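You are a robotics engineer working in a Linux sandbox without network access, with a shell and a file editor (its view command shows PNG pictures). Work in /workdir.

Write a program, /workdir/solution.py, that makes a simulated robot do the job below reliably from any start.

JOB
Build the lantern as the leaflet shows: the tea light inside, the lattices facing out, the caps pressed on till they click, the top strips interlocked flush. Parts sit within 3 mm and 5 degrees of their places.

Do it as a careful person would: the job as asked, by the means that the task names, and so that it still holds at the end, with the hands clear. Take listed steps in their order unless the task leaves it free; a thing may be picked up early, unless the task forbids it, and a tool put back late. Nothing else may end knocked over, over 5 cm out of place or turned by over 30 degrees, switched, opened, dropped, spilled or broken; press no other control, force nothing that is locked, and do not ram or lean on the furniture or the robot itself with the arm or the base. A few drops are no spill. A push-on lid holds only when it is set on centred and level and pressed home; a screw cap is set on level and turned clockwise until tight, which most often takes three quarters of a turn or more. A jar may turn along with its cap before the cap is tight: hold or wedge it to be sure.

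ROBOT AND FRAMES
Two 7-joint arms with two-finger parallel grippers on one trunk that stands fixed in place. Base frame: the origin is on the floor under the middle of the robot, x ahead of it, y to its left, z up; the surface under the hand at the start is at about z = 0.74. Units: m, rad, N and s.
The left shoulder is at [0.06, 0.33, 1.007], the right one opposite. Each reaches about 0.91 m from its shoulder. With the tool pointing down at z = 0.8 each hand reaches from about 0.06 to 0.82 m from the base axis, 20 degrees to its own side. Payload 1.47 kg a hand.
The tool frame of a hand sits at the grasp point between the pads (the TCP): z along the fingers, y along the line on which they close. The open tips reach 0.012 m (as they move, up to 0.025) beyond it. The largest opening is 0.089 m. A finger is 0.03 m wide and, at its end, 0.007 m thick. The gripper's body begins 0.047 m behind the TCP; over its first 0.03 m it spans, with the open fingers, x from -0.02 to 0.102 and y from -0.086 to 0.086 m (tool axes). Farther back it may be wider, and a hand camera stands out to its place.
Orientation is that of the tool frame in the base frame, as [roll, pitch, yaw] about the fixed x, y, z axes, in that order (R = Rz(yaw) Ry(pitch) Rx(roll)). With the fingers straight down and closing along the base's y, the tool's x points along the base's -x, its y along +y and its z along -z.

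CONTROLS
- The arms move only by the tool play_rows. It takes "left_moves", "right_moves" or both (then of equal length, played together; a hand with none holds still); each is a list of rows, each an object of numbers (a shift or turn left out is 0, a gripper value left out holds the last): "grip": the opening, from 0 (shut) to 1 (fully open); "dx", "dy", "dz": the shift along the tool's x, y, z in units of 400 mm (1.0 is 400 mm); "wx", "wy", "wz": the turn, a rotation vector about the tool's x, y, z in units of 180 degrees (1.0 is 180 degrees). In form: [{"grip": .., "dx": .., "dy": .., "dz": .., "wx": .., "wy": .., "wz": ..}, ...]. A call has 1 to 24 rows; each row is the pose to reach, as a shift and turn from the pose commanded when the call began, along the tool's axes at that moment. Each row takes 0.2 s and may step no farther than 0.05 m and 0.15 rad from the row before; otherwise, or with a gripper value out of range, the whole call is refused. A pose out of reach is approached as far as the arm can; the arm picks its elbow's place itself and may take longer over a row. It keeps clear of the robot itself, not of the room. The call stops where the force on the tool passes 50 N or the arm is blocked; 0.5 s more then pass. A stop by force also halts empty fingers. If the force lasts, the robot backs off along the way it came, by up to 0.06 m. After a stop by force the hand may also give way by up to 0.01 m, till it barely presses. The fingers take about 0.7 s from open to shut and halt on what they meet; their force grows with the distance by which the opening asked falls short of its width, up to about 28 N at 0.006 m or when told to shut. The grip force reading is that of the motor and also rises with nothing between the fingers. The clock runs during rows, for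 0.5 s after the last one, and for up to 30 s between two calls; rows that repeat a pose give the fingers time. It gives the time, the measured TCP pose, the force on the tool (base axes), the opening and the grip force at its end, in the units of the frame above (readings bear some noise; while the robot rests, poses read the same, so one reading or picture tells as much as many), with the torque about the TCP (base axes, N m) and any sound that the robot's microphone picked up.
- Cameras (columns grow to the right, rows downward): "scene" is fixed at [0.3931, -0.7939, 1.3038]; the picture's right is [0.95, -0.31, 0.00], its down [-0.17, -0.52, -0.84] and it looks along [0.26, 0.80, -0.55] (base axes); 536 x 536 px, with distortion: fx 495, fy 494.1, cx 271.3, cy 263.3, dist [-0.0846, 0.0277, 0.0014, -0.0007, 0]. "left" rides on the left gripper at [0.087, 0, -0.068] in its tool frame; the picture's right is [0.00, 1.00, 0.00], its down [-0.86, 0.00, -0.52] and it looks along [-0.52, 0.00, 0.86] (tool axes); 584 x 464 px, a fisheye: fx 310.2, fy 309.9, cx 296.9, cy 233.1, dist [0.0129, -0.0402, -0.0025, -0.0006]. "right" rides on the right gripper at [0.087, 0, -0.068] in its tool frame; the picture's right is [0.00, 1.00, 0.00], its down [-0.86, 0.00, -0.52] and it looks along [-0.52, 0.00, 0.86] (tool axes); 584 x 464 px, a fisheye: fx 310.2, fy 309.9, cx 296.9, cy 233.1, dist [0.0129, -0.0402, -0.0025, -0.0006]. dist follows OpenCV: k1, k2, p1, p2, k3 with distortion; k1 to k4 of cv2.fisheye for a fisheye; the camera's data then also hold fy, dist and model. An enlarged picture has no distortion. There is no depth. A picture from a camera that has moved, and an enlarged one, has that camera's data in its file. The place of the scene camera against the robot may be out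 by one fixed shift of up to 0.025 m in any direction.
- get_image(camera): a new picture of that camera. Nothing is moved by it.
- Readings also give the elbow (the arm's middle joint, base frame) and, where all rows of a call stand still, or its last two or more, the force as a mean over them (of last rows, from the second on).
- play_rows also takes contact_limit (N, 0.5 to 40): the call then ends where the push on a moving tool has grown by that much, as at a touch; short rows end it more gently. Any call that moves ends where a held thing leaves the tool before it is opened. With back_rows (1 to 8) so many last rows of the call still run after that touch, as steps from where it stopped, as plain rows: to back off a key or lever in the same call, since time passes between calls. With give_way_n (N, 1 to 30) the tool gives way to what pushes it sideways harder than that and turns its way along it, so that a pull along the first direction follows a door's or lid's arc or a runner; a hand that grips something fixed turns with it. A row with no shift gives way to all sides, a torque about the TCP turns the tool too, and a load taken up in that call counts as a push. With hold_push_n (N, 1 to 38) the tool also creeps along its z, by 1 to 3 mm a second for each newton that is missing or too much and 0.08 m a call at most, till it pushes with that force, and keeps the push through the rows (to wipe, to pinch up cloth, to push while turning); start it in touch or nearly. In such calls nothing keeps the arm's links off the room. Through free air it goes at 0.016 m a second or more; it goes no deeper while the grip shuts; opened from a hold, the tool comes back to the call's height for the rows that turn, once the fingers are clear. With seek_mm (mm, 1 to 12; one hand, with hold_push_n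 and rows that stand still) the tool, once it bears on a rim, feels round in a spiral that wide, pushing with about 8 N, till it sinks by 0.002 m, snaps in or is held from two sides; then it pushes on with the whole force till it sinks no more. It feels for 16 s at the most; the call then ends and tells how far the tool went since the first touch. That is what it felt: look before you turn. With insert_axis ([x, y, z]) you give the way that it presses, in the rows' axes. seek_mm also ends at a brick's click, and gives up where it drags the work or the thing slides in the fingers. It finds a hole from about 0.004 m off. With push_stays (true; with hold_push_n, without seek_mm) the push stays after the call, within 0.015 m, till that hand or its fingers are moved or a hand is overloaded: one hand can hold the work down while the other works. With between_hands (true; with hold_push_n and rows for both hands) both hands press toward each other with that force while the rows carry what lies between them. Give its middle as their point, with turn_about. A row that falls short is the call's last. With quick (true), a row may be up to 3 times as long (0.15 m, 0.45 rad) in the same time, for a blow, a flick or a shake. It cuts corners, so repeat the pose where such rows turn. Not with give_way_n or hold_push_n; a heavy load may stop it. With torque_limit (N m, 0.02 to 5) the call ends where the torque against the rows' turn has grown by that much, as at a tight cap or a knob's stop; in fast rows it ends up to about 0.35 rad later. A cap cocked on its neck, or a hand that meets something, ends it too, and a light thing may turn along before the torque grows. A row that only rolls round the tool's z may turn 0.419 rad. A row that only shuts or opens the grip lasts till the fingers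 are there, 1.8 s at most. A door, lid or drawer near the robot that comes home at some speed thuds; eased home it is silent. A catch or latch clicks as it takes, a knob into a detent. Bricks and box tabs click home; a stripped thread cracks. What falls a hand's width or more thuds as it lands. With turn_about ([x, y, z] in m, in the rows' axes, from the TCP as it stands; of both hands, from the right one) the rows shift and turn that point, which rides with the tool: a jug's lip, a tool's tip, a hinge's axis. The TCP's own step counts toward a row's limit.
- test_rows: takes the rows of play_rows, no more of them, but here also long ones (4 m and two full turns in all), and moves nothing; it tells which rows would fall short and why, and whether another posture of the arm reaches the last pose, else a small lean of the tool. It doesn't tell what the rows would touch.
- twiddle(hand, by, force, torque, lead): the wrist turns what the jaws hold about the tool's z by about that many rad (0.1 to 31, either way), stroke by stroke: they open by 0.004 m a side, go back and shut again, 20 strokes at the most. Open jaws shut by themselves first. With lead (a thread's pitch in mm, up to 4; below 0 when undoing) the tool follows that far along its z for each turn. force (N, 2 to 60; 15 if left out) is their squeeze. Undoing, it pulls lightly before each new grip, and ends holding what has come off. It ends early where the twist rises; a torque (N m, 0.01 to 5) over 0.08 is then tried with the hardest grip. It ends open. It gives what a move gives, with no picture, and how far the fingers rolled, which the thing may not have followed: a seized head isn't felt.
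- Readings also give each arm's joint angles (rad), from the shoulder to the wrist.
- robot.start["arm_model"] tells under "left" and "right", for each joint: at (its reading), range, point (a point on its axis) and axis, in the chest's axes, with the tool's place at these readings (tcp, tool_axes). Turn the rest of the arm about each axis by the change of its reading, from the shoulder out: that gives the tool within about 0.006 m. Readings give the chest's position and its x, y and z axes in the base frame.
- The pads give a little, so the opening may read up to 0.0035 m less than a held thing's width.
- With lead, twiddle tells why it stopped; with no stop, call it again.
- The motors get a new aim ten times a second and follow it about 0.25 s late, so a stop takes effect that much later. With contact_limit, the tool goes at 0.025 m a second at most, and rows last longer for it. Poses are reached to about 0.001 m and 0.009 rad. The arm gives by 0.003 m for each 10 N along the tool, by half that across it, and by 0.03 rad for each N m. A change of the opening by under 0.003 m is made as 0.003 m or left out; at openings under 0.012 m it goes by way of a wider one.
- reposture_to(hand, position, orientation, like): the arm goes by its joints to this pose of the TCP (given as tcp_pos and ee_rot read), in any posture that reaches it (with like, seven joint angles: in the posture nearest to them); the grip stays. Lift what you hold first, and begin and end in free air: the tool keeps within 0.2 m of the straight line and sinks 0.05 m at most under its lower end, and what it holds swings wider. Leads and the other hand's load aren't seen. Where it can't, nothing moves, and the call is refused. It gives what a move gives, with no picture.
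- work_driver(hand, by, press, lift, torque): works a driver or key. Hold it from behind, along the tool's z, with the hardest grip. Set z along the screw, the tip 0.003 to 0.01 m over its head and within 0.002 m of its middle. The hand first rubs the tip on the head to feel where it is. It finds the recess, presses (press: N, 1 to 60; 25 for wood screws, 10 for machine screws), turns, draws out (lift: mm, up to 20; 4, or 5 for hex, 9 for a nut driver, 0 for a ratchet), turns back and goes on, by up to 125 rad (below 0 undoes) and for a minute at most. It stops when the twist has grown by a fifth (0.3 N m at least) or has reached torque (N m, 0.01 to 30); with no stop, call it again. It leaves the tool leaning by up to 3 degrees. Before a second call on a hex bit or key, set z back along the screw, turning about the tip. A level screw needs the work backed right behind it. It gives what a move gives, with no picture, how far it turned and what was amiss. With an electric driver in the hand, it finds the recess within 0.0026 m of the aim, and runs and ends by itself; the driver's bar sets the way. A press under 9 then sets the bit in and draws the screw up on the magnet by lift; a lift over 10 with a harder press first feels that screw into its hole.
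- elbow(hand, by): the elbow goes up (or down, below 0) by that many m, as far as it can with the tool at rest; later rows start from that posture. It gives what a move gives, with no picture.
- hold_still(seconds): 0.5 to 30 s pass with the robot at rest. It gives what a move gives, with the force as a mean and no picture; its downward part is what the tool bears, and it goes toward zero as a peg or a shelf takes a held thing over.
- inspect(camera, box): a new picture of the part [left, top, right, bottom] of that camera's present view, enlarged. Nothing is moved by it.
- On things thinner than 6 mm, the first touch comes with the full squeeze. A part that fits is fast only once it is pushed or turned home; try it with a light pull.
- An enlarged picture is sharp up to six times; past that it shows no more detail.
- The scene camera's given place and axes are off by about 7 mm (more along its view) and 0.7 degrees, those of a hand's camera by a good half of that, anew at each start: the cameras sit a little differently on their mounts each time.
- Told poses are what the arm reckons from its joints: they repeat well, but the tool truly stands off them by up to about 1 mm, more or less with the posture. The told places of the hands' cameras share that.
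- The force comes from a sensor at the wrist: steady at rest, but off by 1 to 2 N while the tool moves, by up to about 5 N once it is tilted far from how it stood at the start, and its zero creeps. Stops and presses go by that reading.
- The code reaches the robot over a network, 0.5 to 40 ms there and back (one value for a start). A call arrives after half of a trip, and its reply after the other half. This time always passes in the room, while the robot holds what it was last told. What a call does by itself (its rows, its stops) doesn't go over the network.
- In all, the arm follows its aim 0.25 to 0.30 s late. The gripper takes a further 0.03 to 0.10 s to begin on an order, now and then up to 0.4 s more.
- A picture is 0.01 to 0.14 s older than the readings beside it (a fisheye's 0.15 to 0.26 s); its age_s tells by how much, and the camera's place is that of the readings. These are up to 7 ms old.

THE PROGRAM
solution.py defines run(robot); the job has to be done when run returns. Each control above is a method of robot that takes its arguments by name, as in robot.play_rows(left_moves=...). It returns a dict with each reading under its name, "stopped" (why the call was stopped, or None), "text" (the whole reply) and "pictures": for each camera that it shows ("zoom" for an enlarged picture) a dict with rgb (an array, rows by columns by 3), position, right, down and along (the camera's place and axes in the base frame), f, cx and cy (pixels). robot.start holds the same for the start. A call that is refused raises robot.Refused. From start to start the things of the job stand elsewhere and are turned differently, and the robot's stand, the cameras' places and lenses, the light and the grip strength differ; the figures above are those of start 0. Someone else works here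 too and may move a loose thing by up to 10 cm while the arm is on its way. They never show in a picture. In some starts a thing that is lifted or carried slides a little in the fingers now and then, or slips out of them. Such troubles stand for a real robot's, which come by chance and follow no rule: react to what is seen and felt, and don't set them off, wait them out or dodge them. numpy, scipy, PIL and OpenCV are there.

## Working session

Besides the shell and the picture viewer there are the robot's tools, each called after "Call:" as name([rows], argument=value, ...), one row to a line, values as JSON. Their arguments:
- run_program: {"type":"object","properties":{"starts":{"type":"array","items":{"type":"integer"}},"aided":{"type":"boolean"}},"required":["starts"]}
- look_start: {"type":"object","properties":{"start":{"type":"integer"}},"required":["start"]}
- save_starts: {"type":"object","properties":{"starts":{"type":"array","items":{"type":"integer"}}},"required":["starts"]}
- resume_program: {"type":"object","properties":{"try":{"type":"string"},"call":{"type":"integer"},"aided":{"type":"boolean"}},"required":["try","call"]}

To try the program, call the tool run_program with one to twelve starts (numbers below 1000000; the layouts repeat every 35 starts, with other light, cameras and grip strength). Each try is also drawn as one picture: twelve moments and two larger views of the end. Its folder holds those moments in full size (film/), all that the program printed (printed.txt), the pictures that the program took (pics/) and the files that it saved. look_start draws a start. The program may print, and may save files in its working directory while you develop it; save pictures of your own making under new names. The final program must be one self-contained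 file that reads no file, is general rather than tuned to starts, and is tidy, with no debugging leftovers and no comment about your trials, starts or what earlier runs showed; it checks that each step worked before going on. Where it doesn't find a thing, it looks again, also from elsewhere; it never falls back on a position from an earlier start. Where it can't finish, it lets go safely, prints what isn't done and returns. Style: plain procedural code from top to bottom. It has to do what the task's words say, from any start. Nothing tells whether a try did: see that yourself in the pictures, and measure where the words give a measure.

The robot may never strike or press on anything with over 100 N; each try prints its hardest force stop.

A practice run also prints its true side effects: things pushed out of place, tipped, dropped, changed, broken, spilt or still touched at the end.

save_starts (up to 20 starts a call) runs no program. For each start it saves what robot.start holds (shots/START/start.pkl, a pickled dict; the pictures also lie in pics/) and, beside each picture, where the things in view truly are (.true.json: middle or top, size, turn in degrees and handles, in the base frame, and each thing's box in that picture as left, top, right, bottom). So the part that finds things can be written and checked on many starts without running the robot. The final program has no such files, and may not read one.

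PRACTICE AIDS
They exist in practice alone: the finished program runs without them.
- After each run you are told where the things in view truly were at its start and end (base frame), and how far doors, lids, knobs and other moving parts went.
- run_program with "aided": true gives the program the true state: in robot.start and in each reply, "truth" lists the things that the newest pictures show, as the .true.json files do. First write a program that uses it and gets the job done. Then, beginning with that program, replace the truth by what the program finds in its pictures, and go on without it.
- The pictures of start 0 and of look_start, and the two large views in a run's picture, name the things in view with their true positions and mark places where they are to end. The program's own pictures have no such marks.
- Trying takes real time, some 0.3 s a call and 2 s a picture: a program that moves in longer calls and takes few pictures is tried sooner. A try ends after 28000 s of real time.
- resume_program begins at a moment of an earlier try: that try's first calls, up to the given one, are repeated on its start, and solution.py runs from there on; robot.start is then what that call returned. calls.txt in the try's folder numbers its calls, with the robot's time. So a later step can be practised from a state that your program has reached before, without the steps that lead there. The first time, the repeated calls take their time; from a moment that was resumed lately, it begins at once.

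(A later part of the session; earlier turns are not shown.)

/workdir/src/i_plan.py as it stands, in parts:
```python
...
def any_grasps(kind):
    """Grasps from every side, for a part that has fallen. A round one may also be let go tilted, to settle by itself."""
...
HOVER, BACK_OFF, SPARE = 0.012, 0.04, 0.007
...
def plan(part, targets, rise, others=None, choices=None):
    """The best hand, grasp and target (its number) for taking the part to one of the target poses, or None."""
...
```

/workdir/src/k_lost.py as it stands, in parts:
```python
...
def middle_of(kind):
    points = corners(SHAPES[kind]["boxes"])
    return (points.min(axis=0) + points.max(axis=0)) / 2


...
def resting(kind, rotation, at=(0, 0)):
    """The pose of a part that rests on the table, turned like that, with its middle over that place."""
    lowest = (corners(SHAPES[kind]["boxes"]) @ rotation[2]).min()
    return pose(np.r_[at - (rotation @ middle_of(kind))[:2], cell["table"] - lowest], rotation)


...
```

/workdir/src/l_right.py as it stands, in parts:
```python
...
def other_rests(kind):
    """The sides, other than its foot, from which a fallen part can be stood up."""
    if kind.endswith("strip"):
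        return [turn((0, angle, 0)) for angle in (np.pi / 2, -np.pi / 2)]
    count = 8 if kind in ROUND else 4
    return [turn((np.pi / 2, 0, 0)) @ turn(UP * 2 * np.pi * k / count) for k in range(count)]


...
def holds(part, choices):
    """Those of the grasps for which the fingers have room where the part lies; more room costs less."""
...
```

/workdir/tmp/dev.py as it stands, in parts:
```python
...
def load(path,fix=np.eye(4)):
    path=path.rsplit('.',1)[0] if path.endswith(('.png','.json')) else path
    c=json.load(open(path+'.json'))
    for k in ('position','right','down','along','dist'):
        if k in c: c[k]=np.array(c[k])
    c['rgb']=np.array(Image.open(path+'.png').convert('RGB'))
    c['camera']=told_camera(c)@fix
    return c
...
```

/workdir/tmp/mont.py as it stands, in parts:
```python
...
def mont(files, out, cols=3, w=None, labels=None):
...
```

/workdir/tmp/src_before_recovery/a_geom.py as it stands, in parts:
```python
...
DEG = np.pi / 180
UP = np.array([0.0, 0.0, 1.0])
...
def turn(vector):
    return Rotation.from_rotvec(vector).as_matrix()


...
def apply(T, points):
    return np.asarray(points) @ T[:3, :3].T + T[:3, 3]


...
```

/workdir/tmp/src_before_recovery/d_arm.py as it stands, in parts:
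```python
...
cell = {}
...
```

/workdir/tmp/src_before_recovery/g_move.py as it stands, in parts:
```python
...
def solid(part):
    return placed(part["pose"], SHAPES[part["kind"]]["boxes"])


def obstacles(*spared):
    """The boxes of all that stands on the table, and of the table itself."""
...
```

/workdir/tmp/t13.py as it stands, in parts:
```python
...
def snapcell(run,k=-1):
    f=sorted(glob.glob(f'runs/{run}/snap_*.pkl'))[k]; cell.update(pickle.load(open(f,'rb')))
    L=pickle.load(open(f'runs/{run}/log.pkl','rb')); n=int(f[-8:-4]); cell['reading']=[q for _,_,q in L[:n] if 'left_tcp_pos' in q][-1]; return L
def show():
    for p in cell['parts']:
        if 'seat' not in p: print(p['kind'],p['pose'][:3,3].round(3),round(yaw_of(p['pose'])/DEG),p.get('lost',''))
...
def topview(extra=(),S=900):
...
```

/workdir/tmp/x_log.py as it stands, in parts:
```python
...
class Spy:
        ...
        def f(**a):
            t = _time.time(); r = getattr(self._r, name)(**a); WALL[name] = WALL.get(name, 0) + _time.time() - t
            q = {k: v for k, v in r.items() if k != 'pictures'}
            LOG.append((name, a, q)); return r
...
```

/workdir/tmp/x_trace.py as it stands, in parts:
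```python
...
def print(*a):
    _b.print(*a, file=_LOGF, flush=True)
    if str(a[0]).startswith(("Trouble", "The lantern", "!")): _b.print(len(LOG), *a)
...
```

```bash
cd /workdir; cat src/l_right.py; cat tmp/x_drop.py tmp/x_main.py tmp/x_trace.py tmp/x_log.py tmp/x_resume.py tmp/build.sh
```

```text
# ---------------------------------------------------------------- putting a fallen part right

def other_rests(kind):
    """The sides, other than its foot, from which a fallen part can be stood up."""
    if kind.endswith("strip"):
        return [turn((0, angle, 0)) for angle in (np.pi / 2, -np.pi / 2)]
    count = 8 if kind in ROUND else 4
    return [turn((np.pi / 2, 0, 0)) @ turn(UP * 2 * np.pi * k / count) for k in range(count)]


def lies_flat(part):
    """Whether this is a panel that lies flat on the table."""
    return part["kind"] == "panel" and abs(part["pose"][2, 1]) > np.cos(0.3 * DEG) and part["pose"][2, 3] < cell["table"] + 0.004


def holds(part, choices):
    """Those of the grasps for which the fingers have room where the part lies; more room costs less."""
    picks = part["pose"] @ np.array([grasp["closing"] for grasp in choices])
    others, found = obstacles(part), []
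    for k in np.flatnonzero((picks[:, 2, 2] < -0.45) & above_table(picks, choices[0]["thickness"])):
        boxes = gripper_boxes(choices[k]["width"])
        clear = gaps([picks[k], backed_off(picks[k])], boxes, others[1:]).min()
        if clear > 1.5 * MM:
            found.append(dict(choices[k], cost=choices[k]["cost"] + 60 * max(0.005 - clear, 0)))
    return found


def rearrange(part, onward):
    """Do one move towards a pose from which onward(part) can take the part: stand it up in the open, if need be by way
    of another side; raise a flat panel against a rack; or else drag the part away from what hems it in."""
    kind = part["kind"]
    chosen = plan_aside(part, standing(kind), onward=onward) if upright(part) else None
    choices = any_grasps(kind)
    now = holds(part, choices)

    def stand_up(part, others):
        return plan(part, [resting(kind, turn(UP * yaw), part["pose"][:2, 3]) for yaw in np.arange(8) * np.pi / 4], HOVER, others, choices)

    if now and not chosen:
        chosen = plan_aside(part, standing(kind), onward=onward, choices=now)
    if now and not chosen and kind != "panel":
        chosen = plan_aside(part, other_rests(kind), onward=stand_up, choices=now)
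    if chosen:
        set_aside(part, chosen)
    elif lies_flat(part):
        raise_panel(part, onward)
    else:
        drag_clear(part)


def slide_way(kind, stops):
    """The poses of a part that slides over the table from stop to stop."""
    middle, poses = pose(middle_of(kind)), [stops[0]]
    for a, b in zip(stops, stops[1:]):
        shift, angle = (b @ middle - a @ middle)[:3, 3] * (1, 1, 0), yaw_of(b @ inverse(a))
        count = int(max(np.linalg.norm(shift) / 0.005, abs(angle) / 0.04)) + 1
        about = (a @ middle)[:3, 3]
        poses += [pose(about + f * shift, turn(UP * f * angle)) @ pose(-about) @ a for f in np.arange(1, count + 1) / count]
    return np.array(poses)


def slides_freely(part, way, others):
    """Whether the part stays on the table along the way, and comes no nearer to the others than it is or may."""
    boxes = SHAPES[part["kind"]]["boxes"]
    clear = gaps(way, boxes, others[1:])
    return clear.min() > min(clear[0] - 1.5 * MM, 3 * MM) and on_table(apply(way[-1], corners(boxes)), 0.01).all()


def plan_drag(part, way, others):
    """A hand, its poses and its opening for dragging the part along the way by pressing on it; or None.
    Spread fingers keep a panel from turning as it likes."""
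    kind, T = part["kind"], part["pose"]
    middles = [apply(T, middle_of(kind))] if kind != "frame" else [apply(T, point * MM) for point, _, _ in grip_spots(kind)]
    for width in (0.07, 0.035) * (kind == "panel") + (0.0,):
        options = []
        for middle, lean, yaw in itertools.product(middles, (0.0, 0.3, 0.6), np.arange(12) * np.pi / 6):
            aside = np.array([-np.sin(yaw), np.cos(yaw), 0]) * width / 2
            tops = [middle[2] + 0.2 - min(ray_hits(middle + s * aside + UP * 0.2, -UP, *B) for B in solid(part)) for s in (-1, 1)]
            if np.isfinite(tops).all():
                options.append((lean + 50 * abs(tops[0] - tops[1]), way @ inverse(T) @ tips_on(np.r_[middle[:2], max(tops)], yaw, lean, width)))
        found = first_workable(options, width, others[1:])
        if found:
            return (*found, width)
    return None


def drag(part, way, hand, poses, width):
    """Press the finger tips on the part, and take it along the way."""
    print("drag", part["kind"], hand, way[0][:2, 3], way[-1][:2, 3], round(yaw_of(way[-1] @ inverse(way[0])) / DEG))
    travel(hand, shifted(poses[0], UP * 0.03), width)
    if feel(hand, -UP * 0.04, 3, 0.003):
        poses = shifted(poses, cell["command"][hand][:3, 3] - poses[0][:3, 3])
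        for first in range(0, len(poses), 8):
            rows = np.r_[poses[:1], poses[:1], poses[first:first + 8]] if first == 0 else poses[first:first + 8]
            sunk = cell["command"][hand][2, 3] - poses[0][2, 3]
            stopped = play(hand, list(shifted(rows, UP * sunk)), hold_push_n=6)
            cell["command"][hand] = shifted(cell["command"][hand], UP * (tool(hand) - cell["command"][hand])[2, 3])
            part["pose"] = way[min(first + 7, len(way) - 1)]
            print("  dragging", cell["reading"][hand + "_contact_force"], round(sunk * 1000, 1), stopped)
            if stopped or np.linalg.norm(cell["reading"][hand + "_contact_force"][:2]) > 14:
                break
    nudge(hand, pose(UP * BACK_OFF))
    examine(part)


def drag_clear(part):
    """Drag the part in a straight line to where it has more room."""
    kind, others, options = part["kind"], obstacles(part), []
    reach = 0.05 if kind in ROUND else 0.16
    for length, angle in itertools.product(np.linspace(0.25, 1, 7) * reach, np.arange(24) * np.pi / 12):
        end = shifted(part["pose"], length * np.array([np.cos(angle), np.sin(angle), 0]))
        sunk = [shifted(end, UP * f * (cell["table"] - end[2, 3])) for f in (0, 0.5, 1)]
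        clear = gaps(sunk, placed(np.eye(4), SHAPES[kind]["boxes"], 0.004), others[1:]).min()
        options.append((0.1 * length + 0.03 * end[0, 3] - clear, end))
    ways = (slide_way(kind, [part["pose"], end]) for _, end in sorted(options, key=lambda option: option[0]))
    for way in itertools.islice((way for way in ways if slides_freely(part, way, others)), 25):
        found = plan_drag(part, way, others)
        if found:
            return drag(part, way, *found)
    raise Trouble("the fingers get no hold of the %s" % kind)


TIPPING = np.linspace(0, 94, 15) * DEG


def tipping(foot, length, angle):
    """The middle of the free edge of a panel that is tipped up by the angle, and the way along the panel to there.
    The foot's origin is where the table meets the wall that holds the other edge, and its x points away from that wall."""
    along = foot[:3, :3] @ (np.cos(angle), 0, np.sin(angle))
    return apply(foot, 0.003 * np.array([np.sin(angle), 0, abs(np.cos(angle))])) + length * along, along


def tipping_places(panel):
    """The places at the racks' sides where a flat panel might be tipped up, the handiest first:
    foot, the panel's length from there, its pose lying there, and how far off that is."""
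    found, middle = [], pose(middle_of("panel"))
    for (rack, half), k in itertools.product(cell["racks"], range(4)):
        out, wide = half[k % 2], half[1 - k % 2]
        for aside, quarter in itertools.product(np.arange(0.025 - wide, wide - 0.024, 0.015), range(4)):
            foot = rack @ level(0, 0, 0, k * np.pi / 2) @ pose((out, aside, -half[2]))
            length, angle = 0.097 if quarter % 2 else 0.124, wrap(yaw_of(foot) + quarter * np.pi / 2 - np.arctan2(*panel["pose"][1::-1, 2]))
            lying = resting("panel", turn(UP * angle) @ panel["pose"][:3, :3], apply(foot, (length / 2 + 0.007, 0, 0))[:2])
            if abs(angle) <= np.pi / 2:
                found.append((foot, length, lying, np.linalg.norm(((lying - panel["pose"]) @ middle)[:2, 3]) + 0.06 * abs(angle)))
    return sorted(found, key=lambda place: place[3] * (1 if place[1] > 0.1 else 4))


def plan_raising(panel, onward, others):
    """Where a flat panel can be tipped up, how, and how it gets there past the others (None if it lies there); or None."""
    start, middle, random = panel["pose"], pose(middle_of("panel")), np.random.default_rng(0)
    for foot, length, lying, distance in tipping_places(panel):
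        half_width = 50 if length > 0.1 else 63
        sweep = placed(foot, [box(7, length / MM + 8, -half_width, half_width, 0, length / MM)])
        if gaps([np.eye(4)], sweep, others[1:])[0] < 0.005 or not on_table(corners(sweep), 0.004).all():
            continue
        stood = foot @ pose((0.003, 0, 0), turn((0, -np.pi / 2, 0))) @ pose((-0.007, 0, -0.003)) @ inverse(foot) @ lying
        if stood[2, 2] < -0.5:
            stood = stood @ pose(2 * middle_of("panel"), turn((0, np.pi, 0)))
        edges = [apply(foot, (length + 0.03, 0, 0.003))] + [tipping(foot, length, angle)[0] for angle in TIPPING]
        tipper = first_workable([(0, np.array([tips_on(edge + 0.007 * foot[:3, 0], yaw_of(foot) + side, 0) for edge in edges]))
                                 for side in (np.pi / 2, -np.pi / 2)], 0.004, others[1:])
        if not tipper or length > 0.1 and not onward(dict(panel, pose=stood), others):
            continue
        found = dict(foot=foot, length=length, hand=tipper[0], start=tipper[1][0], stood=stood, room=placed(np.eye(4), sweep, 0.02), drag=None)
        if distance < 0.022:
            return found
        halfway = [shifted(T, ((start + lying) / 2 @ middle - T @ middle)[:3, 3] + np.r_[random.normal(0, detour, 2), 0])
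                   for detour in np.linspace(0.01, 0.15, 30) for T in (start, lying)]
        ways = (slide_way("panel", [start, *by, lying]) for by in [[]] + [[T] for T in halfway])
        for way in itertools.islice((way for way in ways if slides_freely(panel, way, others)), 2):
            how = plan_drag(panel, way, others)
            if how:
                path = [B for T in way[::4] for B in placed(T, SHAPES["panel"]["boxes"], 0.012)]
                return dict(found, room=found["room"] + path, drag=(way, *how))
    return None


def raise_panel(panel, onward):
    """Do one move towards tipping a flat panel up at a rack: clear its way, drag it there, or tip it."""
    movable = [part for part in cell["parts"] if part["kind"] in SMALL + ("frame",) and "seat" not in part]
    found = plan_raising(panel, onward, obstacles(panel))
    if found is None:
        found = plan_raising(panel, onward, obstacles(panel, *movable))
        if found is None:
            return drag_clear(panel)
        part = min(movable, key=lambda part: gaps([np.eye(4)], solid(part), found["room"])[0])
        return set_aside(part, plan_aside(part, standing(part["kind"]), found["room"]))
    if found["drag"]:
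        return drag(panel, *found["drag"])
    return tip_up(panel, *(found[name] for name in ("foot", "length", "hand", "start", "stood")))


def tip_up(panel, foot, length, hand, start, stood):
    """Push the panel against the wall by its other edge, and lead that edge up and over while keeping the push."""
    print("tip up", hand, foot[:2, 3], length)
    travel(hand, shifted(start, UP * 0.03), 0)
    feel(hand, -UP * 0.038, 2, 0.002)
    nudge(hand, pose(UP * (tool(hand)[2, 3] + 0.003 - cell["command"][hand][2, 3])))
    call("hold_still", seconds=0.5)
    unloaded = np.array(cell["reading"][hand + "_contact_force"])
    if feel(hand, -0.035 * foot[:3, 0], 6, 0.002):
        tips = shifted(cell["command"][hand], -tipping(foot, length, 0)[0])
        for before, angle in zip(TIPPING, TIPPING[1:]):
            push = dot(cell["reading"][hand + "_contact_force"] - unloaded, tipping(foot, length, before)[1])
            print("  tipping", round(before / DEG), round(push, 1), cell["reading"][hand + "_contact_force"] - unloaded, round(length * 1000, 1))
            length += np.clip((push - 9) / 6000, -0.0012, 0.003)
            if play(hand, [shifted(tips, tipping(foot, length, a)[0]) for a in np.linspace(before, angle, 4)[1:]]):
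                break
        panel["pose"] = stood
    nudge(hand, pose(UP * BACK_OFF))
    examine(panel)

# dev only: let go of chosen parts in mid carry
import zlib as _z
_play = play
DROPS = {}
def _drop_plan(robot):
    seed = _z.crc32(robot.start["pictures"]["scene"]["rgb"].tobytes())
    r = np.random.default_rng(seed); DROPS["r"] = r
    for kind in DROP_SETS[seed % len(DROP_SETS)]: DROPS[kind] = int(r.integers({"light": 1, "frame": 1, "lower strip": 2, "upper strip": 2}.get(kind, 4)))
_insert = insert
def insert(hand, seat):
    kind = cell["held"][hand]["kind"]
    if DROPS.get(kind) == len([p for p in seated() if p["kind"] == kind]):
        DROPS["armed"] = True; del DROPS[kind]
    _insert(hand, seat)
def play(hand, poses, width=None, **options):
    if DROPS.pop("armed", False) if hand in cell["held"] else False:
        r = DROPS["r"]; part = cell["held"][hand]
        n = min(len(poses), int(r.integers(3, 7)) if r.random() < 0.7 else int(r.integers(3, max(4, len(poses) - 4))))
        _play(hand, poses[:n]); 
        _play(hand, poses[n:n + 3] or [poses[-1]], part["thickness"] + 0.02); _play(hand, [cell["command"][hand]] * 3, 0)
        print("! dropped", part["kind"], n, len(poses), tool(hand)[:3, 3])
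        return None
    return _play(hand, poses, width, **options)
_run_d = run
def run(robot):
    _drop_plan(robot); _run_d(robot)
DROP_SETS = [["light", "cap", "upper strip"], ["post", "frame", "lower strip"], ["panel", "cap"]]

import pickle, time as _t
_T0 = _t.time()
def snap(name):
    pickle.dump({k: v for k, v in cell.items() if k not in ("robot", "reading")}, open("snap_%04d.pkl" % len(LOG), "wb"))
    print("== call", len(LOG), name, "t=%.0f" % cell["reading"]["time_s"], "wall=%.0f" % (_t.time() - _T0))
_tidy_up = tidy_up
def tidy_up():
    snap("step")
    _tidy_up()

from PIL import Image as _Image
_N = [0]
def trace(picture, form, screens, guess, T, match, pivot):
    kind = next((k for k, v in SHAPES.items() if v is form), "lantern")
    pv = guess if pivot is None else pivot
    d = to_vector(inverse(pv) @ T @ inverse(guess) @ pv) / ([MM] * 3 + [DEG] * 3)
    if "n" not in picture:
        _N[0] += 1; picture["n"] = _N[0]; picture["k"] = 0
        picture["im"] = np.clip(picture["rgb"] * 1.3, 0, 255).astype(np.uint8)
    print("    #%d %s m=%.2f" % (picture["n"], kind.replace(" ", "_"), match), d)
    p, n, w = visible_edges(picture, form, T, screens)
    col = [(255, 0, 0), (0, 255, 255), (255, 255, 0), (255, 0, 255), (0, 255, 0)][picture["k"] % 5]; picture["k"] += 1
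    for u in (project(picture, apply(T, p)) if len(p) else []):
        cv2.circle(picture["im"], (int(u[0] * 16), int(u[1] * 16)), 12, col, -1, cv2.LINE_AA, 4)
    _Image.fromarray(picture["im"]).save("ov_%03d.jpg" % picture["n"], quality=88)
    FITS.append(dict(n=picture["n"], kind=kind, guess=guess, T=T, match=match, pivot=pivot, screens=screens))
    if picture["n"] not in PICS:
        PICS[picture["n"]] = {k: v for k, v in picture.items() if k not in ("im", "edge_maps", "tints", "rgb")}
        PICS[picture["n"]]["png"] = cv2.imencode(".jpg", picture["rgb"], [cv2.IMWRITE_JPEG_QUALITY, 96])[1]
FITS, PICS = [], {}
import builtins as _b
_LOGF = open("trace.txt", "w")
def print(*a):
    _b.print(*a, file=_LOGF, flush=True)
    if str(a[0]).startswith(("Trouble", "The lantern", "!")): _b.print(len(LOG), *a)
_run0 = run
def run(robot):
    import pickle
    try: _run0(robot)
    finally:
        pickle.dump((FITS, PICS), open("fits.pkl", "wb"))
        print("WALL", {k: round(v) for k, v in WALL.items()})

import pickle, time as _time
LOG, WALL = [], {}
class Spy:
    def __init__(self, robot): self._r = robot; self.start = robot.start; self.Refused = robot.Refused
    def __getattr__(self, name):
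        def f(**a):
            t = _time.time(); r = getattr(self._r, name)(**a); WALL[name] = WALL.get(name, 0) + _time.time() - t
            q = {k: v for k, v in r.items() if k != 'pictures'}
            LOG.append((name, a, q)); return r
        return f
_run = run
def run(robot):
    np.set_printoptions(precision=2, suppress=True, linewidth=170)
    try: _run(Spy(robot))
    finally: pickle.dump(LOG, open('log.pkl', 'wb'))

def restore(robot, run, k=-1):
    import glob
    f = sorted(glob.glob("/workdir/runs/%s/snap_*.pkl" % run))[k] if k < 0 else "/workdir/runs/%s/snap_%04d.pkl" % (run, k)
    cell.update(pickle.load(open(f, "rb")))
    cell.update(robot=robot, reading=robot.start)
    r = call("hold_still", seconds=0.5)
    for h in HANDS: cell["command"][h] = tool(h)
def say(*a): print("!", *a)
def F(h): return np.array(cell["reading"][h + "_contact_force"])
def true(name, near_xy, camera="scene"):
    r = call("get_image", camera=camera)
    c = [t for t in r["truth"] if name in t["name"]]
    t = min(c, key=lambda t: np.linalg.norm(np.array(t["centre"][:2]) - near_xy)); say(t["centre"], t["yaw"], t["tilt"], t["foot_top_z"]); return t
#!/bin/bash
# usage: build.sh [extra files appended]
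cd /workdir; cat src/*.py "$@" > solution.py; python3 -c "import ast;ast.parse(open('solution.py').read())"
```

```bash
cd /workdir; ls runs | tr '\n' ' '; echo; for r in runs/01[0-9]_* runs/02[0-3]_*; do grep -H -m2 "not in the fingers" $r/trace.txt 2>/dev/null; done; cat tmp/rec.sh; cat tmp/ed.py; cat tmp/t30.py; cat tmp/t31.py; cat tmp/t32.py
```

```text
002_start1 004_start0 005_start0 006_start0 007_start0 007_start19 007_start23 007_start28 008_start0 008_start11 008_start13 008_start2 008_start21 008_start26 008_start28 008_start3 008_start34 008_start4 008_start5 008_start7 009_start2 009_start3 009_start7 010_start35 011_start3 012_start3 013_start3 013_start4 014_start37 014_start38 014_start39 014_start40 014_start42 014_start46 014_start48 014_start49 014_start50 014_start51 014_start52 014_start55 015_start39 015_start46 015_start50 015_start51 015_start52 015_start56 015_start59 015_start60 015_start61 015_start63 015_start66 015_start67 016_start52 017_start52 018_start52 019_start48 019_start49 019_start50 019_start51 019_start52 019_start59 019_start66 019_start70 019_start71 019_start76 019_start78 019_start79 020_start100 020_start71 020_start76 020_start79 020_start80 020_start82 020_start88 020_start89 020_start92 020_start93 020_start97 020_start99 021_start79 022_start79 023_start103 023_start104 023_start106 023_start109 023_start111 023_start112 023_start115 023_start123 023_start127 023_start128 023_start130 023_start131 024_start37 024_start38 024_start39 024_start40 024_start42 024_start46 024_start48 024_start49 024_start50 024_start51 024_start52 024_start55 
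runs/014_start48/trace.txt:TROUBLE the panel is not in the fingers stopped in row 5 (left hand): the held thing left the tool; the commanded pose is now the measured one None
runs/015_start52/trace.txt:TROUBLE the panel is not in the fingers stopped in row 6 (left hand): the held thing left the tool; the commanded pose is now the measured one None
runs/019_start79/trace.txt:TROUBLE the panel is not in the fingers stopped in row 7 (left hand): the held thing left the tool; the commanded pose is now the measured one thud, thud
runs/020_start76/trace.txt:Trouble: the upper strip is not in the fingers
runs/020_start79/trace.txt:Trouble: the frame is not in the fingers
runs/020_start82/trace.txt:Trouble: the panel is not in the fingers
runs/023_start111/trace.txt:Trouble: the lower strip is not in the fingers
runs/023_start115/trace.txt:Trouble: the post is not in the fingers
runs/023_start127/trace.txt:Trouble: the light is not in the fingers
#!/bin/bash
# recovery-related lines of a run
grep -E "^(!|Trouble|found|aside|drag |tip up|  spots|  fits|  lattice|  touched|  pin)" runs/$1/trace.txt | awk '/^!/{f=1} f' | cut -c1-${3:-150} | head -${2:-40}
def sub(p,a,b):
    p='/workdir/'+p; s=open(p).read(); assert s.count(a)==1,(p,a,s.count(a)); open(p,'w').write(s.replace(a,b))
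def cut(p,a,b,new):
    p='/workdir/'+p; s=open(p).read(); i=s.index(a); j=s.index(b,i) if b else len(s); open(p,'w').write(s[:i]+new+s[j:])
d,f,g,h,i,j='src/d_arm.py','src/f_find.py','src/g_move.py','src/h_look.py','src/i_plan.py','src/j_work.py'
exec(open('tmp/t13.py').read())
def with_screens(ps):
    for p in ps:
        hand='left' if np.allclose(p['cx'],cell['lens']['left']['cx']) else 'right'
        p['screens']=finger_screens(told_camera(p)@inverse(cell['mount'][p['hand']]),FULL_OPENING)
    return ps
def surv(run,first):
    snapcell(run,1); fs=[f for f in sorted(glob.glob(f'runs/{run}/pics/*.png')) if f.endswith(('left.png','right.png')) and not os.path.basename(f).startswith('000')]
    fs=fs[:16] if first else fs[-16:]; out=[]
    for f in fs:
        hand='left' if 'left' in os.path.basename(f) else 'right'
        p=load(f,cell['camera_fix'][hand]); p['hand']=hand; out.append(p)
    return with_screens(out)
if __name__=='__main__':
  ims=[]
  for run in sys.argv[1:]:
    t=time.time(); P0=surv(run,True); col=learn_colours(P0); print('learn',time.time()-t)
    P1=surv(run,False); snapcell(run,-1); cell['colours']=col
    for part in [p for p in cell['parts'] if p.get('lost')]:
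        t=time.time(); spots=likely_spots(part,P1); print(run,part['kind'],'spots',time.time()-t)
        t=time.time(); G=likely_poses(part['kind'],P1,spots[0]); print('poses',time.time()-t)
        near3=showing(dict(part,pose=G[0]),P1)[:3]
        t=time.time(); T,m=best_pose(part,G,near3); print('fit',time.time()-t,m,apply(T,middle_of(part['kind'])).round(3).tolist(),T[:3,2])
        for p in near3:
            ims.append(cv2.resize(overlay(p,[(part['kind'],G[0]),(part['kind'],T)],3,1.2,40),(400,400)))
  Image.fromarray(np.vstack([np.hstack(ims[k:k+3]) for k in range(0,len(ims),3)])).save('tmp/m.png')
exec(open('tmp/t30.py').read().split("if __name__")[0])
cell['green']=(0,0,0)
for run in sys.argv[1:]:
    P0=surv(run,True); col=learn_colours(P0)
    P1=surv(run,False); snapcell(run,-1); cell['colours']=col; cell['surveys']=1
    cell['racks']=[B for B in cell['fixtures'] if abs(B[1][2]-0.0085)<1e-4]
    part=[p for p in cell['parts'] if p.get('lost')][0]
    spots=likely_spots(part,P1); G=likely_poses(part['kind'],P1,spots[0]); T,m=best_pose(part,G,showing(dict(part,pose=G[0]),P1)[:3])
    part.update(pose=settled(part['kind'],T),lost=False)
    pickle.dump(cell,open(f'tmp/fallen_{run}.pkl','wb'))
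exec(open('tmp/t13.py').read())
def set_aside(part,ch): print('ASIDE',ch['hand'],ch['spot'][:3,3],ch['spot'][2,:3],'cost',ch['grasp']['cost'],'pick z',(part['pose']@ch['grasp']['closing'])[:3,2],'put z',(ch['spot']@ch['grasp']['pose'])[:3,2]); part['pose']=ch['spot']
def drag(part,way,hand,poses,width):
    print('DRAG',hand,way[0][:3,3],way[-1][:3,3],len(way),yaw_of(way[-1]@inverse(way[0]))/DEG); T=way[-1]
    if part['kind']=='panel':
        up=T[:3,1]*np.sign(T[2,1]); T=resting('panel',Rotation.align_vectors([UP],[up])[0].as_matrix()@T[:3,:3],apply(T,middle_of('panel'))[:2])
    part['pose']=T
def tip_up(panel,foot,length,hand,start,stood): print('TIP',hand,foot[:2,3],length,stood[:3,3],stood[2,:3]); panel['pose']=stood
def examine(*a): pass
def pick(hand,part,grasp):
    name,seat=[x for x in free_places(part['kind'])][0]; print('DIRECT'); part.update(seat=seat,place=name,pose=the_base()['pose']@seat); return False
if __name__=='__main__':
  for run in sys.argv[1:]:
    cell.update(pickle.load(open(f'tmp/fallen_{run}.pkl','rb')))
    part=[p for p in cell['parts'] if p.get('lost') is False][0]; print('==',run,part['kind'],part['pose'][2,:3])
    for n in range(8):
        t=time.time()
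        try: fit_next(part['kind'])
        except Trouble as e: print('Trouble',e); break
        finally: print('   t',round(time.time()-t,1))
        if 'seat' in part: break
```

```bash
cd /workdir; cat tmp/dev.py tmp/t13.py tmp/calls.py tmp/mont.py; ls runs/024_start55 | grep -v ov_ | tr '\n' ' '; cat runs/024_start55/printed.txt | tail -30
```

```text
import sys, json, glob, os, time, pickle
sys.path.insert(0,'/workdir/tmp')
from mont import mont
from PIL import Image
for _f in sorted(glob.glob('/workdir/src/*.py')): exec(compile(open(_f).read(),_f,'exec'))
np.set_printoptions(precision=2,suppress=True,linewidth=170)
def load(path,fix=np.eye(4)):
    path=path.rsplit('.',1)[0] if path.endswith(('.png','.json')) else path
    c=json.load(open(path+'.json'))
    for k in ('position','right','down','along','dist'):
        if k in c: c[k]=np.array(c[k])
    c['rgb']=np.array(Image.open(path+'.png').convert('RGB'))
    c['camera']=told_camera(c)@fix
    return c
def overlay(pic,items,scale=1,gain=1.4,crop=None):
    im=cv2.resize(np.clip(pic['rgb']*gain,0,255).astype(np.uint8),None,fx=scale,fy=scale,interpolation=cv2.INTER_CUBIC)
    cols=[(255,0,0),(0,255,255),(255,255,0),(255,0,255),(0,255,0),(80,80,255)]
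    allp=[]
    for k,it in enumerate(items):
        form,T=it[:2]; scr=it[2] if len(it)>2 else ()
        p,n,w=visible_edges(pic,SHAPES[form] if isinstance(form,str) else form,T,scr)
        if not len(p): continue
        uv=(project(pic,apply(T,p))+0.5)*scale-0.5; allp.append(uv)
        for u in uv: cv2.circle(im,(int(u[0]*16),int(u[1]*16)),14,cols[k%6],-1,cv2.LINE_AA,4)
    if crop and allp:
        a=np.concatenate(allp); lo=np.maximum(a.min(0)-crop,0).astype(int); hi=(a.max(0)+crop).astype(int); im=im[lo[1]:hi[1],lo[0]:hi[0]]
    return np.ascontiguousarray(im)
exec(open('tmp/dev.py').read())
import glob,sys
def snapcell(run,k=-1):
    f=sorted(glob.glob(f'runs/{run}/snap_*.pkl'))[k]; cell.update(pickle.load(open(f,'rb')))
    L=pickle.load(open(f'runs/{run}/log.pkl','rb')); n=int(f[-8:-4]); cell['reading']=[q for _,_,q in L[:n] if 'left_tcp_pos' in q][-1]; return L
def show():
    for p in cell['parts']:
        if 'seat' not in p: print(p['kind'],p['pose'][:3,3].round(3),round(yaw_of(p['pose'])/DEG),p.get('lost',''))
def survey_of(run,first=True):
    """survey pictures of a run with the cameras fixed as in its first snapshot"""
    snapcell(run,1); fs=[f for f in sorted(glob.glob(f'runs/{run}/pics/*.png')) if f.endswith(('left.png','right.png')) and not os.path.basename(f).startswith('000')]
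    fs=fs[:16] if first else fs[-16:]
    return [load(f,cell['camera_fix']['left' if 'left' in os.path.basename(f) else 'right']) for f in fs]
def topview(extra=(),S=900):
    im=np.zeros((int(0.8*S),int(1.3*S),3),np.uint8)
    def px(p): return np.round(np.c_[(0.75-p[:,1])*S,(1.0-p[:,0])*S]).astype(np.int32)
    g=map_points(0)[cell['area']][:,:2]; cv2.fillConvexPoly(im,cv2.convexHull(px(g)),(40,70,50))
    def draw(B,c): cv2.polylines(im,[cv2.convexHull(px(corners([B])))],True,c,1,cv2.LINE_AA)
    for B in cell['fixtures']: draw(B,(200,200,200))
    for p in cell['parts']:
        for B in solid(p): draw(B,(255,160,60) if 'seat' not in p else (120,160,255))
    for B,c in extra: draw(B,c)
    return im
import pickle,sys,numpy as np
L=pickle.load(open(f'runs/{sys.argv[1]}/log.pkl','rb'))
a0=int(sys.argv[2]); b0=int(sys.argv[3]) if len(sys.argv)>3 else len(L)
for i in range(a0%len(L),b0):
    n,a,q=L[i]
    if n=='play_rows':
        h='left' if 'left_moves' in a else 'right'; r=a[h+'_moves'][-1]
        print(i,h[0],len(a[h+'_moves']),a.get('contact_limit',''),[round(r[k]*(400 if k[0]=='d' else 180),1) for k in ('dx','dy','dz','wx','wy','wz')],q[h+'_tcp_pos'],q[h+'_ee_rot'],'F',q[h+'_contact_force'],'w',q[h+'_width'],q[h+'_joint angles'] if '-j' in sys.argv[0:1] or len(sys.argv)>4 else '',[l[:150] for l in q['text'].split('\n') if not l.startswith(('right_','chest','left_','time','left joints','right joints'))] or '')
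    else: print(i,n,a)
import sys, numpy as np
from PIL import Image, ImageDraw
def mont(files, out, cols=3, w=None, labels=None):
    ims=[Image.open(f).convert('RGB') if isinstance(f,str) else Image.fromarray(f) for f in files]
    if w: ims=[i.resize((w,int(i.height*w/i.width)),Image.LANCZOS) for i in ims]
    W=max(i.width for i in ims);H=max(i.height for i in ims)
    rows=(len(ims)+cols-1)//cols
    M=Image.new('RGB',(W*cols,H*rows))
    for k,i in enumerate(ims):
        M.paste(i,((k%cols)*W,(k//cols)*H))
        if labels: ImageDraw.Draw(M).text(((k%cols)*W+3,(k//cols)*H+3),str(labels[k]),fill=(255,255,0))
    M.save(out)
if __name__=='__main__':
    mont(sys.argv[4:],sys.argv[1],int(sys.argv[2]),int(sys.argv[3]) or None, labels=[f.split('/')[-1] for f in sys.argv[4:]])
calls.txt film film.png fits.pkl log.pkl pics printed.txt snap_0004.pkl snap_0037.pkl snap_0058.pkl snap_0081.pkl snap_0100.pkl snap_0118.pkl snap_0127.pkl snap_0216.pkl snap_0233.pkl snap_0248.pkl snap_0270.pkl snap_0294.pkl snap_0314.pkl snap_0336.pkl snap_0345.pkl snap_0406.pkl snap_0425.pkl snap_0441.pkl snap_0457.pkl snap_0473.pkl snap_0480.pkl snap_0487.pkl snap_0494.pkl snap_0501.pkl snap_0520.pkl snap_0533.pkl snap_0604.pkl snap_0625.pkl snap_0646.pkl snap_0667.pkl snap_0688.pkl snap_0709.pkl snap_0730.pkl snap_0752.pkl snap_0773.pkl snap_0794.pkl snap_0815.pkl snap_0836.pkl snap_0858.pkl snap_0880.pkl snap_0901.pkl snap_0922.pkl snap_0943.pkl snap_0964.pkl snap_0985.pkl snap_1006.pkl snap_1027.pkl snap_1048.pkl snap_1069.pkl solution.py trace.txt 127 ! dropped post 9 26 [0.55 0.11 1.07]
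127 Trouble: the post is not in the fingers
345 ! dropped frame 3 20 [0.58 0.54 0.99]
345 Trouble: the frame is not in the fingers
533 ! dropped lower strip 4 26 [ 0.48 -0.1   0.99]
533 Trouble: the lower strip is not in the fingers
1090 The lantern is not finished: not every lower strip is in its place
```

```bash
cd /workdir; awk '/^! dropped lower/{f=1} f' runs/024_start55/trace.txt | grep -v "^    #" | head -40 | cut -c1-170; echo ......; grep -n -A22 "tip up" runs/024_start50/trace.txt | grep -v "#" | head -30 | cut -c1-150; grep -c . runs/024_start50/calls.txt
```

```text
! dropped lower strip 4 26 [ 0.48 -0.1   0.99]
Trouble: the lower strip is not in the fingers
== call 533 step t=1060 wall=1286
  unwind left [-1.185, -0.328, 0.323, 1.915, 0.098, 1.541, -0.183]
  now [-0.71, -0.307, -0.061, 1.913, -0.016, 1.538, -0.072] 1066.8
  spots [[0.511, -0.103, 0.752], [0.425, -0.673, 0.903], [0.815, 0.125, 0.807]] [29.34  9.8   5.45]
  filling 0.6 14
  filling 0.68 13
  fits [0.95 0.95 0.84 0.84 0.83 0.83 0.76 0.75 0.84 0.73 0.68]
found lower strip 0.95 [0.5104, -0.1031, 0.7444] [0. 1. 0.] False
drag lower strip right [ 0.5 -0.1] [ 0.46 -0.1 ] 0
  dragging [1.8, -0.1, 5.8] 0.0 None
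  dragging [1.9, -0.2, 6.0] -0.0 None
  filling 0.56 14
  fits [0.95 0.95 0.85 0.85 0.76 0.76 0.75 0.75 0.85 0.73 0.68]
found lower strip 0.95 [0.4783, -0.1027, 0.7444] [0. 1. 0.] False
== call 604 step t=1253 wall=1465
drag lower strip right [ 0.47 -0.1 ] [ 0.43 -0.1 ] 0
  dragging [1.9, -0.4, 6.0] 0.0 None
  dragging [1.9, -0.2, 5.7] 0.2 None
  filling 0.58 13
  fits [0.96 0.96 0.86 0.86 0.82 0.77 0.71 0.7  0.86 0.71 0.64]
found lower strip 0.96 [0.446, -0.1011, 0.7444] [0. 1. 0.] False
== call 625 step t=1322 wall=1523
drag lower strip right [ 0.44 -0.1 ] [ 0.4 -0.1] 0
  dragging [2.0, -0.6, 6.1] 0.0 None
  dragging [1.8, -0.1, 5.6] -0.1 None
  filling 0.57 13
  fits [0.96 0.96 0.96 0.96 0.86 0.83 0.74 0.67 0.86 0.65 0.71]
found lower strip 0.96 [0.412, -0.1007, 0.7444] [-0. -1.  0.] False
== call 646 step t=1390 wall=1579
drag lower strip right [ 0.41 -0.1 ] [ 0.41 -0.14] 0
  dragging [-1.1, 2.4, 4.8] 0.0 None
  dragging [-1.7, 3.0, 6.8] -0.1 None
  filling 0.57 13
  fits [0.96 0.96 0.96 0.96 0.87 0.85 0.82 0.78 0.87 0.66 0.73]
found lower strip 0.96 [0.4137, -0.1356, 0.7444] [-0. -1.  0.] False
== call 667 step t=1456 wall=1638
drag lower strip right [ 0.41 -0.13] [ 0.4  -0.09] 0
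  dragging [-0.8, -4.0, 6.8] 0.0 None
......
295:tip up right [ 0.37 -0.09] 0.124
296-  tipping 0 0.2 [ 0.  -0.2  0.2] 124.0
297-  tipping 7 -0.1 [0.2 0.1 0. ] 122.8
298-  tipping 13 0.1 [-0.4  0.   0.6] 121.6
299-  tipping 20 0.1 [0.  0.1 0.5] 120.4
300-  tipping 27 0.3 [-0.3 -0.2  0.2] 119.2
301-  tipping 34 0.0 [-0.3  0.1  0.2] 118.0
302-  tipping 40 -0.1 [0.  0.1 0. ] 116.8
303-  tipping 47 0.1 [-0.1  0.   0.1] 115.6
304-  tipping 54 0.1 [0.1 0.  0.1] 114.4
305-  tipping 60 0.4 [-0.2 -0.1  0.4] 113.2
306-  tipping 67 0.1 [ 0.  -0.1  0.1] 112.0
307-  tipping 74 0.5 [ 0.2 -0.3  0.4] 110.8
308-  tipping 81 0.3 [ 0.  -0.1  0.3] 109.6
309-  tipping 87 0.3 [ 0.1 -0.1  0.3] 108.4
310-  filling 0.25 15
311-  fits [1.   1.   1.   1.   1.   1.   0.74 0.53 0.17 0.15 0.45]
316-  lattice -547 780 0 0 0.70923
317-found panel 1.0 [0.366, -0.1591, 0.7437] [0. 1. 0.] False
--
319:tip up left [ 0.37 -0.09] 0.124
320-  tipping 0 0.6 [ 0.4 -0.6  2.2] 124.0
321-  tipping 7 -0.1 [ 0.4  0.1 -0.4] 122.8
322-  tipping 13 0.1 [ 0.  -0.1  0. ] 121.6
323-  tipping 20 -0.3 [ 0.1  0.3 -0.1] 120.4
324-  tipping 27 -0.2 [ 0.2 -0.1 -0.7] 119.2
325-  tipping 34 0.2 [ 0.2 -0.3  0. ] 118.0
326-  tipping 40 -0.2 [ 0.4 -0.2 -0.5] 116.8
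327-  tipping 47 -0.3 [ 0.6 -0.3 -0.7] 115.6
328-  tipping 54 -0.0 [0.3 0.2 0.1] 114.4
706
```

```bash
cd /workdir; cat > tmp/t40.py <<'E'
exec(open('tmp/t13.py').read())
run=sys.argv[1]; k=[i for i,f in enumerate(sorted(glob.glob(f'runs/{run}/snap_*.pkl'))) if int(f[-8:-4])==int(sys.argv[2])][0]
snapcell(run,k); show()
part=[p for p in cell['parts'] if p.get('lost') is False and 'seat' not in p][0]; kind=part['kind']
choices=any_grasps(kind); now=holds(part,choices); print(len(choices),len(now))
P=part['pose']@np.array([g['closing'] for g in now]); print(np.unique(np.round(np.degrees(np.arccos(-P[:,2,2])))))
for r in other_rests(kind):
    T=resting(kind,r,(0.5,-0.1)); print(T.round(3))
    for yaw in np.arange(8)*np.pi/4:
        T=resting(kind,turn(UP*yaw)@r,(0.5,-0.1))
        a=plan(part,[T],HOVER,None,now); b=plan(dict(part,pose=T),[resting(kind,turn(UP*y),(0.5,-0.1)) for y in np.arange(8)*np.pi/4],HOVER,obstacles(part),choices)
        print(round(yaw/DEG),a and (a['hand'],round(a['score'],2)),b and (b['hand'],round(b['score'],2)))
E
timeout 500 python3 tmp/t40.py 024_start55 604; n=$(grep -n "tip up right" runs/024_start50/trace.txt | head -1 | cut -d: -f1); head -$n runs/024_start50/trace.txt | grep "== call" | tail -1;  head -$n runs/024_start50/trace.txt | grep found | tail -1
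```

```text
base [0.5  0.16 0.74] -5 
upper strip [ 0.77 -0.06  0.74] -66 
lower strip [ 0.47 -0.1   0.74] 58 False
upper strip [ 0.59 -0.08  0.74] 79 False
4548 18
[0.]
[[ 0.    0.    1.    0.49]
 [ 0.    1.    0.   -0.1 ]
 [-1.    0.    0.    0.8 ]
 [ 0.    0.    0.    1.  ]]
0 None None
45 None ('left', np.float64(0.08))
90 None None
135 None ('right', np.float64(0.18))
180 None None
225 None ('left', np.float64(0.16))
270 None ('right', np.float64(0.18))
315 None ('right', np.float64(0.18))
[[ 0.   -0.   -1.    0.51]
 [ 0.    1.   -0.   -0.1 ]
 [ 1.    0.    0.    0.8 ]
 [ 0.    0.    0.    1.  ]]
0 None None
45 None ('left', np.float64(0.16))
90 None ('right', np.float64(0.18))
135 None ('right', np.float64(0.18))
180 None None
225 None ('left', np.float64(0.08))
270 None None
315 None ('right', np.float64(0.18))
== call 454 step t=1039 wall=1234
found panel 0.99 [0.3678, -0.1582, 0.7437] [-0.  1.  0.] False
```

```bash
cd /workdir; python3 tmp/calls.py 024_start50 454 466 | cut -c1-330; ls runs/024_start50/film; python3 - <<'E'
exec(open('tmp/t13.py').read())
ims=[]
for r in ['019_start79','020_start82']:
    cell.update(pickle.load(open(f'tmp/fallen_{r}.pkl','rb'))); p=[p for p in cell['parts'] if p.get('lost') is False][0]; print(r,p['pose'].round(3))
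    ims.append(topview([(B,(255,0,0)) for B in solid(p)],520))
for r in ['024_start38','024_start40','024_start48','024_start50','024_start51','024_start42']:
    fs=sorted(glob.glob(f'runs/{r}/snap_*.pkl'))
    for k in range(len(fs)):
        snapcell(r,k); ps=[p for p in cell['parts'] if p.get('lost') is False and p['kind']=='panel' and 'seat' not in p]
        if ps: print(r,fs[k][-8:-4],apply(ps[0]['pose'],middle_of('panel')).round(3),ps[0]['pose'][2,:3]); ims.append(topview([(B,(255,0,0)) for B in solid(ps[0])],520)); break
mont(ims,'tmp/m.png',3)
E
```

```text
454 l 24  [-618.4, 463.1, -208.7, 10.4, 11.0, -153.2] [0.3301, 0.5672, 1.1113] [-3.138, 0.005, 0.588] F [0.2, -0.4, -0.7] w 0.0888  
455 l 2  [16.0, -27.7, -9.3, -0.3, 0.4, -6.4] [0.3283, 0.5998, 1.1209] [3.138, -0.005, 0.7] F [0.0, -0.6, -0.4] w 0.0888  
456 r 20  [-189.6, -290.1, 322.1, 0.0, 0.1, -40.1] [0.3711, -0.2565, 0.7984] [3.14, 0.001, 0.0] F [-0.5, 0.1, -0.2] w 0.0  
457 r 20 2 [0.0, -0.0, 38.0, 0.0, 0.0, 0.0] [0.3711, -0.2565, 0.764] [3.14, 0.0, 0.0] F [0.0, 0.2, 0.1] w 0.0  ["stopped in row 20 (right hand): the force on the tool changed by as much as was asked; the commanded pose now lies on the row's line, as far along as "]
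458 r 2  [-0.0, 0.0, -3.0, 0.0, 0.0, 0.0] [0.371, -0.2564, 0.7672] [3.14, 0.0, 0.0] F [-0.4, -0.1, -0.4] w 0.0  
459 hold_still {'seconds': 0.5}
460 r 18 6 [0.0, -35.0, -0.0, 0.0, 0.0, 0.0] [0.371, -0.2278, 0.7682] [3.14, 0.0, 0.0] F [-0.3, -0.1, -0.3] w 0.0  ["stopped in row 17 (right hand): the force on the tool changed by as much as was asked; the commanded pose now lies on the row's line, as far along as "]
461 r 3  [-0.0, -1.7, -14.3, 0.0, 0.0, 0.0] [0.3706, -0.2266, 0.7812] [3.14, 0.0, 0.0] F [-0.1, 0.2, -0.5] w 0.0  
462 r 3  [-0.0, -3.3, -13.8, 0.0, 0.0, 0.0] [0.3717, -0.2231, 0.795] [3.14, 0.0, 0.0] F [-0.7, 0.1, 0.1] w 0.0  
463 r 3  [-0.0, -4.9, -13.1, 0.0, 0.0, 0.0] [0.3715, -0.2181, 0.8083] [3.14, 0.0, 0.0] F [-0.3, 0.2, 0.0] w 0.0  
464 r 3  [-0.0, -6.4, -12.3, 0.0, 0.0, 0.0] [0.3713, -0.2117, 0.8203] [3.14, 0.0, 0.0] F [-0.6, -0.1, -0.3] w 0.0  
465 r 3  [-0.0, -7.7, -11.2, 0.0, 0.0, 0.0] [0.3718, -0.2039, 0.8317] [3.14, -0.002, 0.0] F [-0.6, 0.2, -0.3] w 0.0  
00_0s.png
01_47s.png
02_116s.png
03_169s.png
04_242s.png
05_345s.png
06_575s.png
07_828s.png
08_1082s.png
09_1268s.png
10_1488s.png
11_1731s.png
019_start79 [[-0.24 -0.15  0.96  0.51]
 [ 0.97 -0.1   0.23  0.4 ]
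 [ 0.07  0.98  0.17  0.75]
 [ 0.    0.    0.    1.  ]]
020_start82 [[-0.3  -0.51  0.81  0.49]
 [-0.73 -0.42 -0.54  0.44]
 [ 0.62 -0.75 -0.25  0.82]
 [ 0.    0.    0.    1.  ]]
024_start38 0207 [0.52 0.23 0.81] [-0.01  0.55  0.84]
024_start40 0239 [0.78 0.02 0.74] [ 0. -1.  0.]
024_start48 0215 [0.71 0.33 0.76] [-0.02 -0.98  0.19]
024_start50 0228 [0.37 0.17 0.74] [0. 1. 0.]
024_start51 0261 [0.63 0.43 0.76] [-0. -1.  0.]
```

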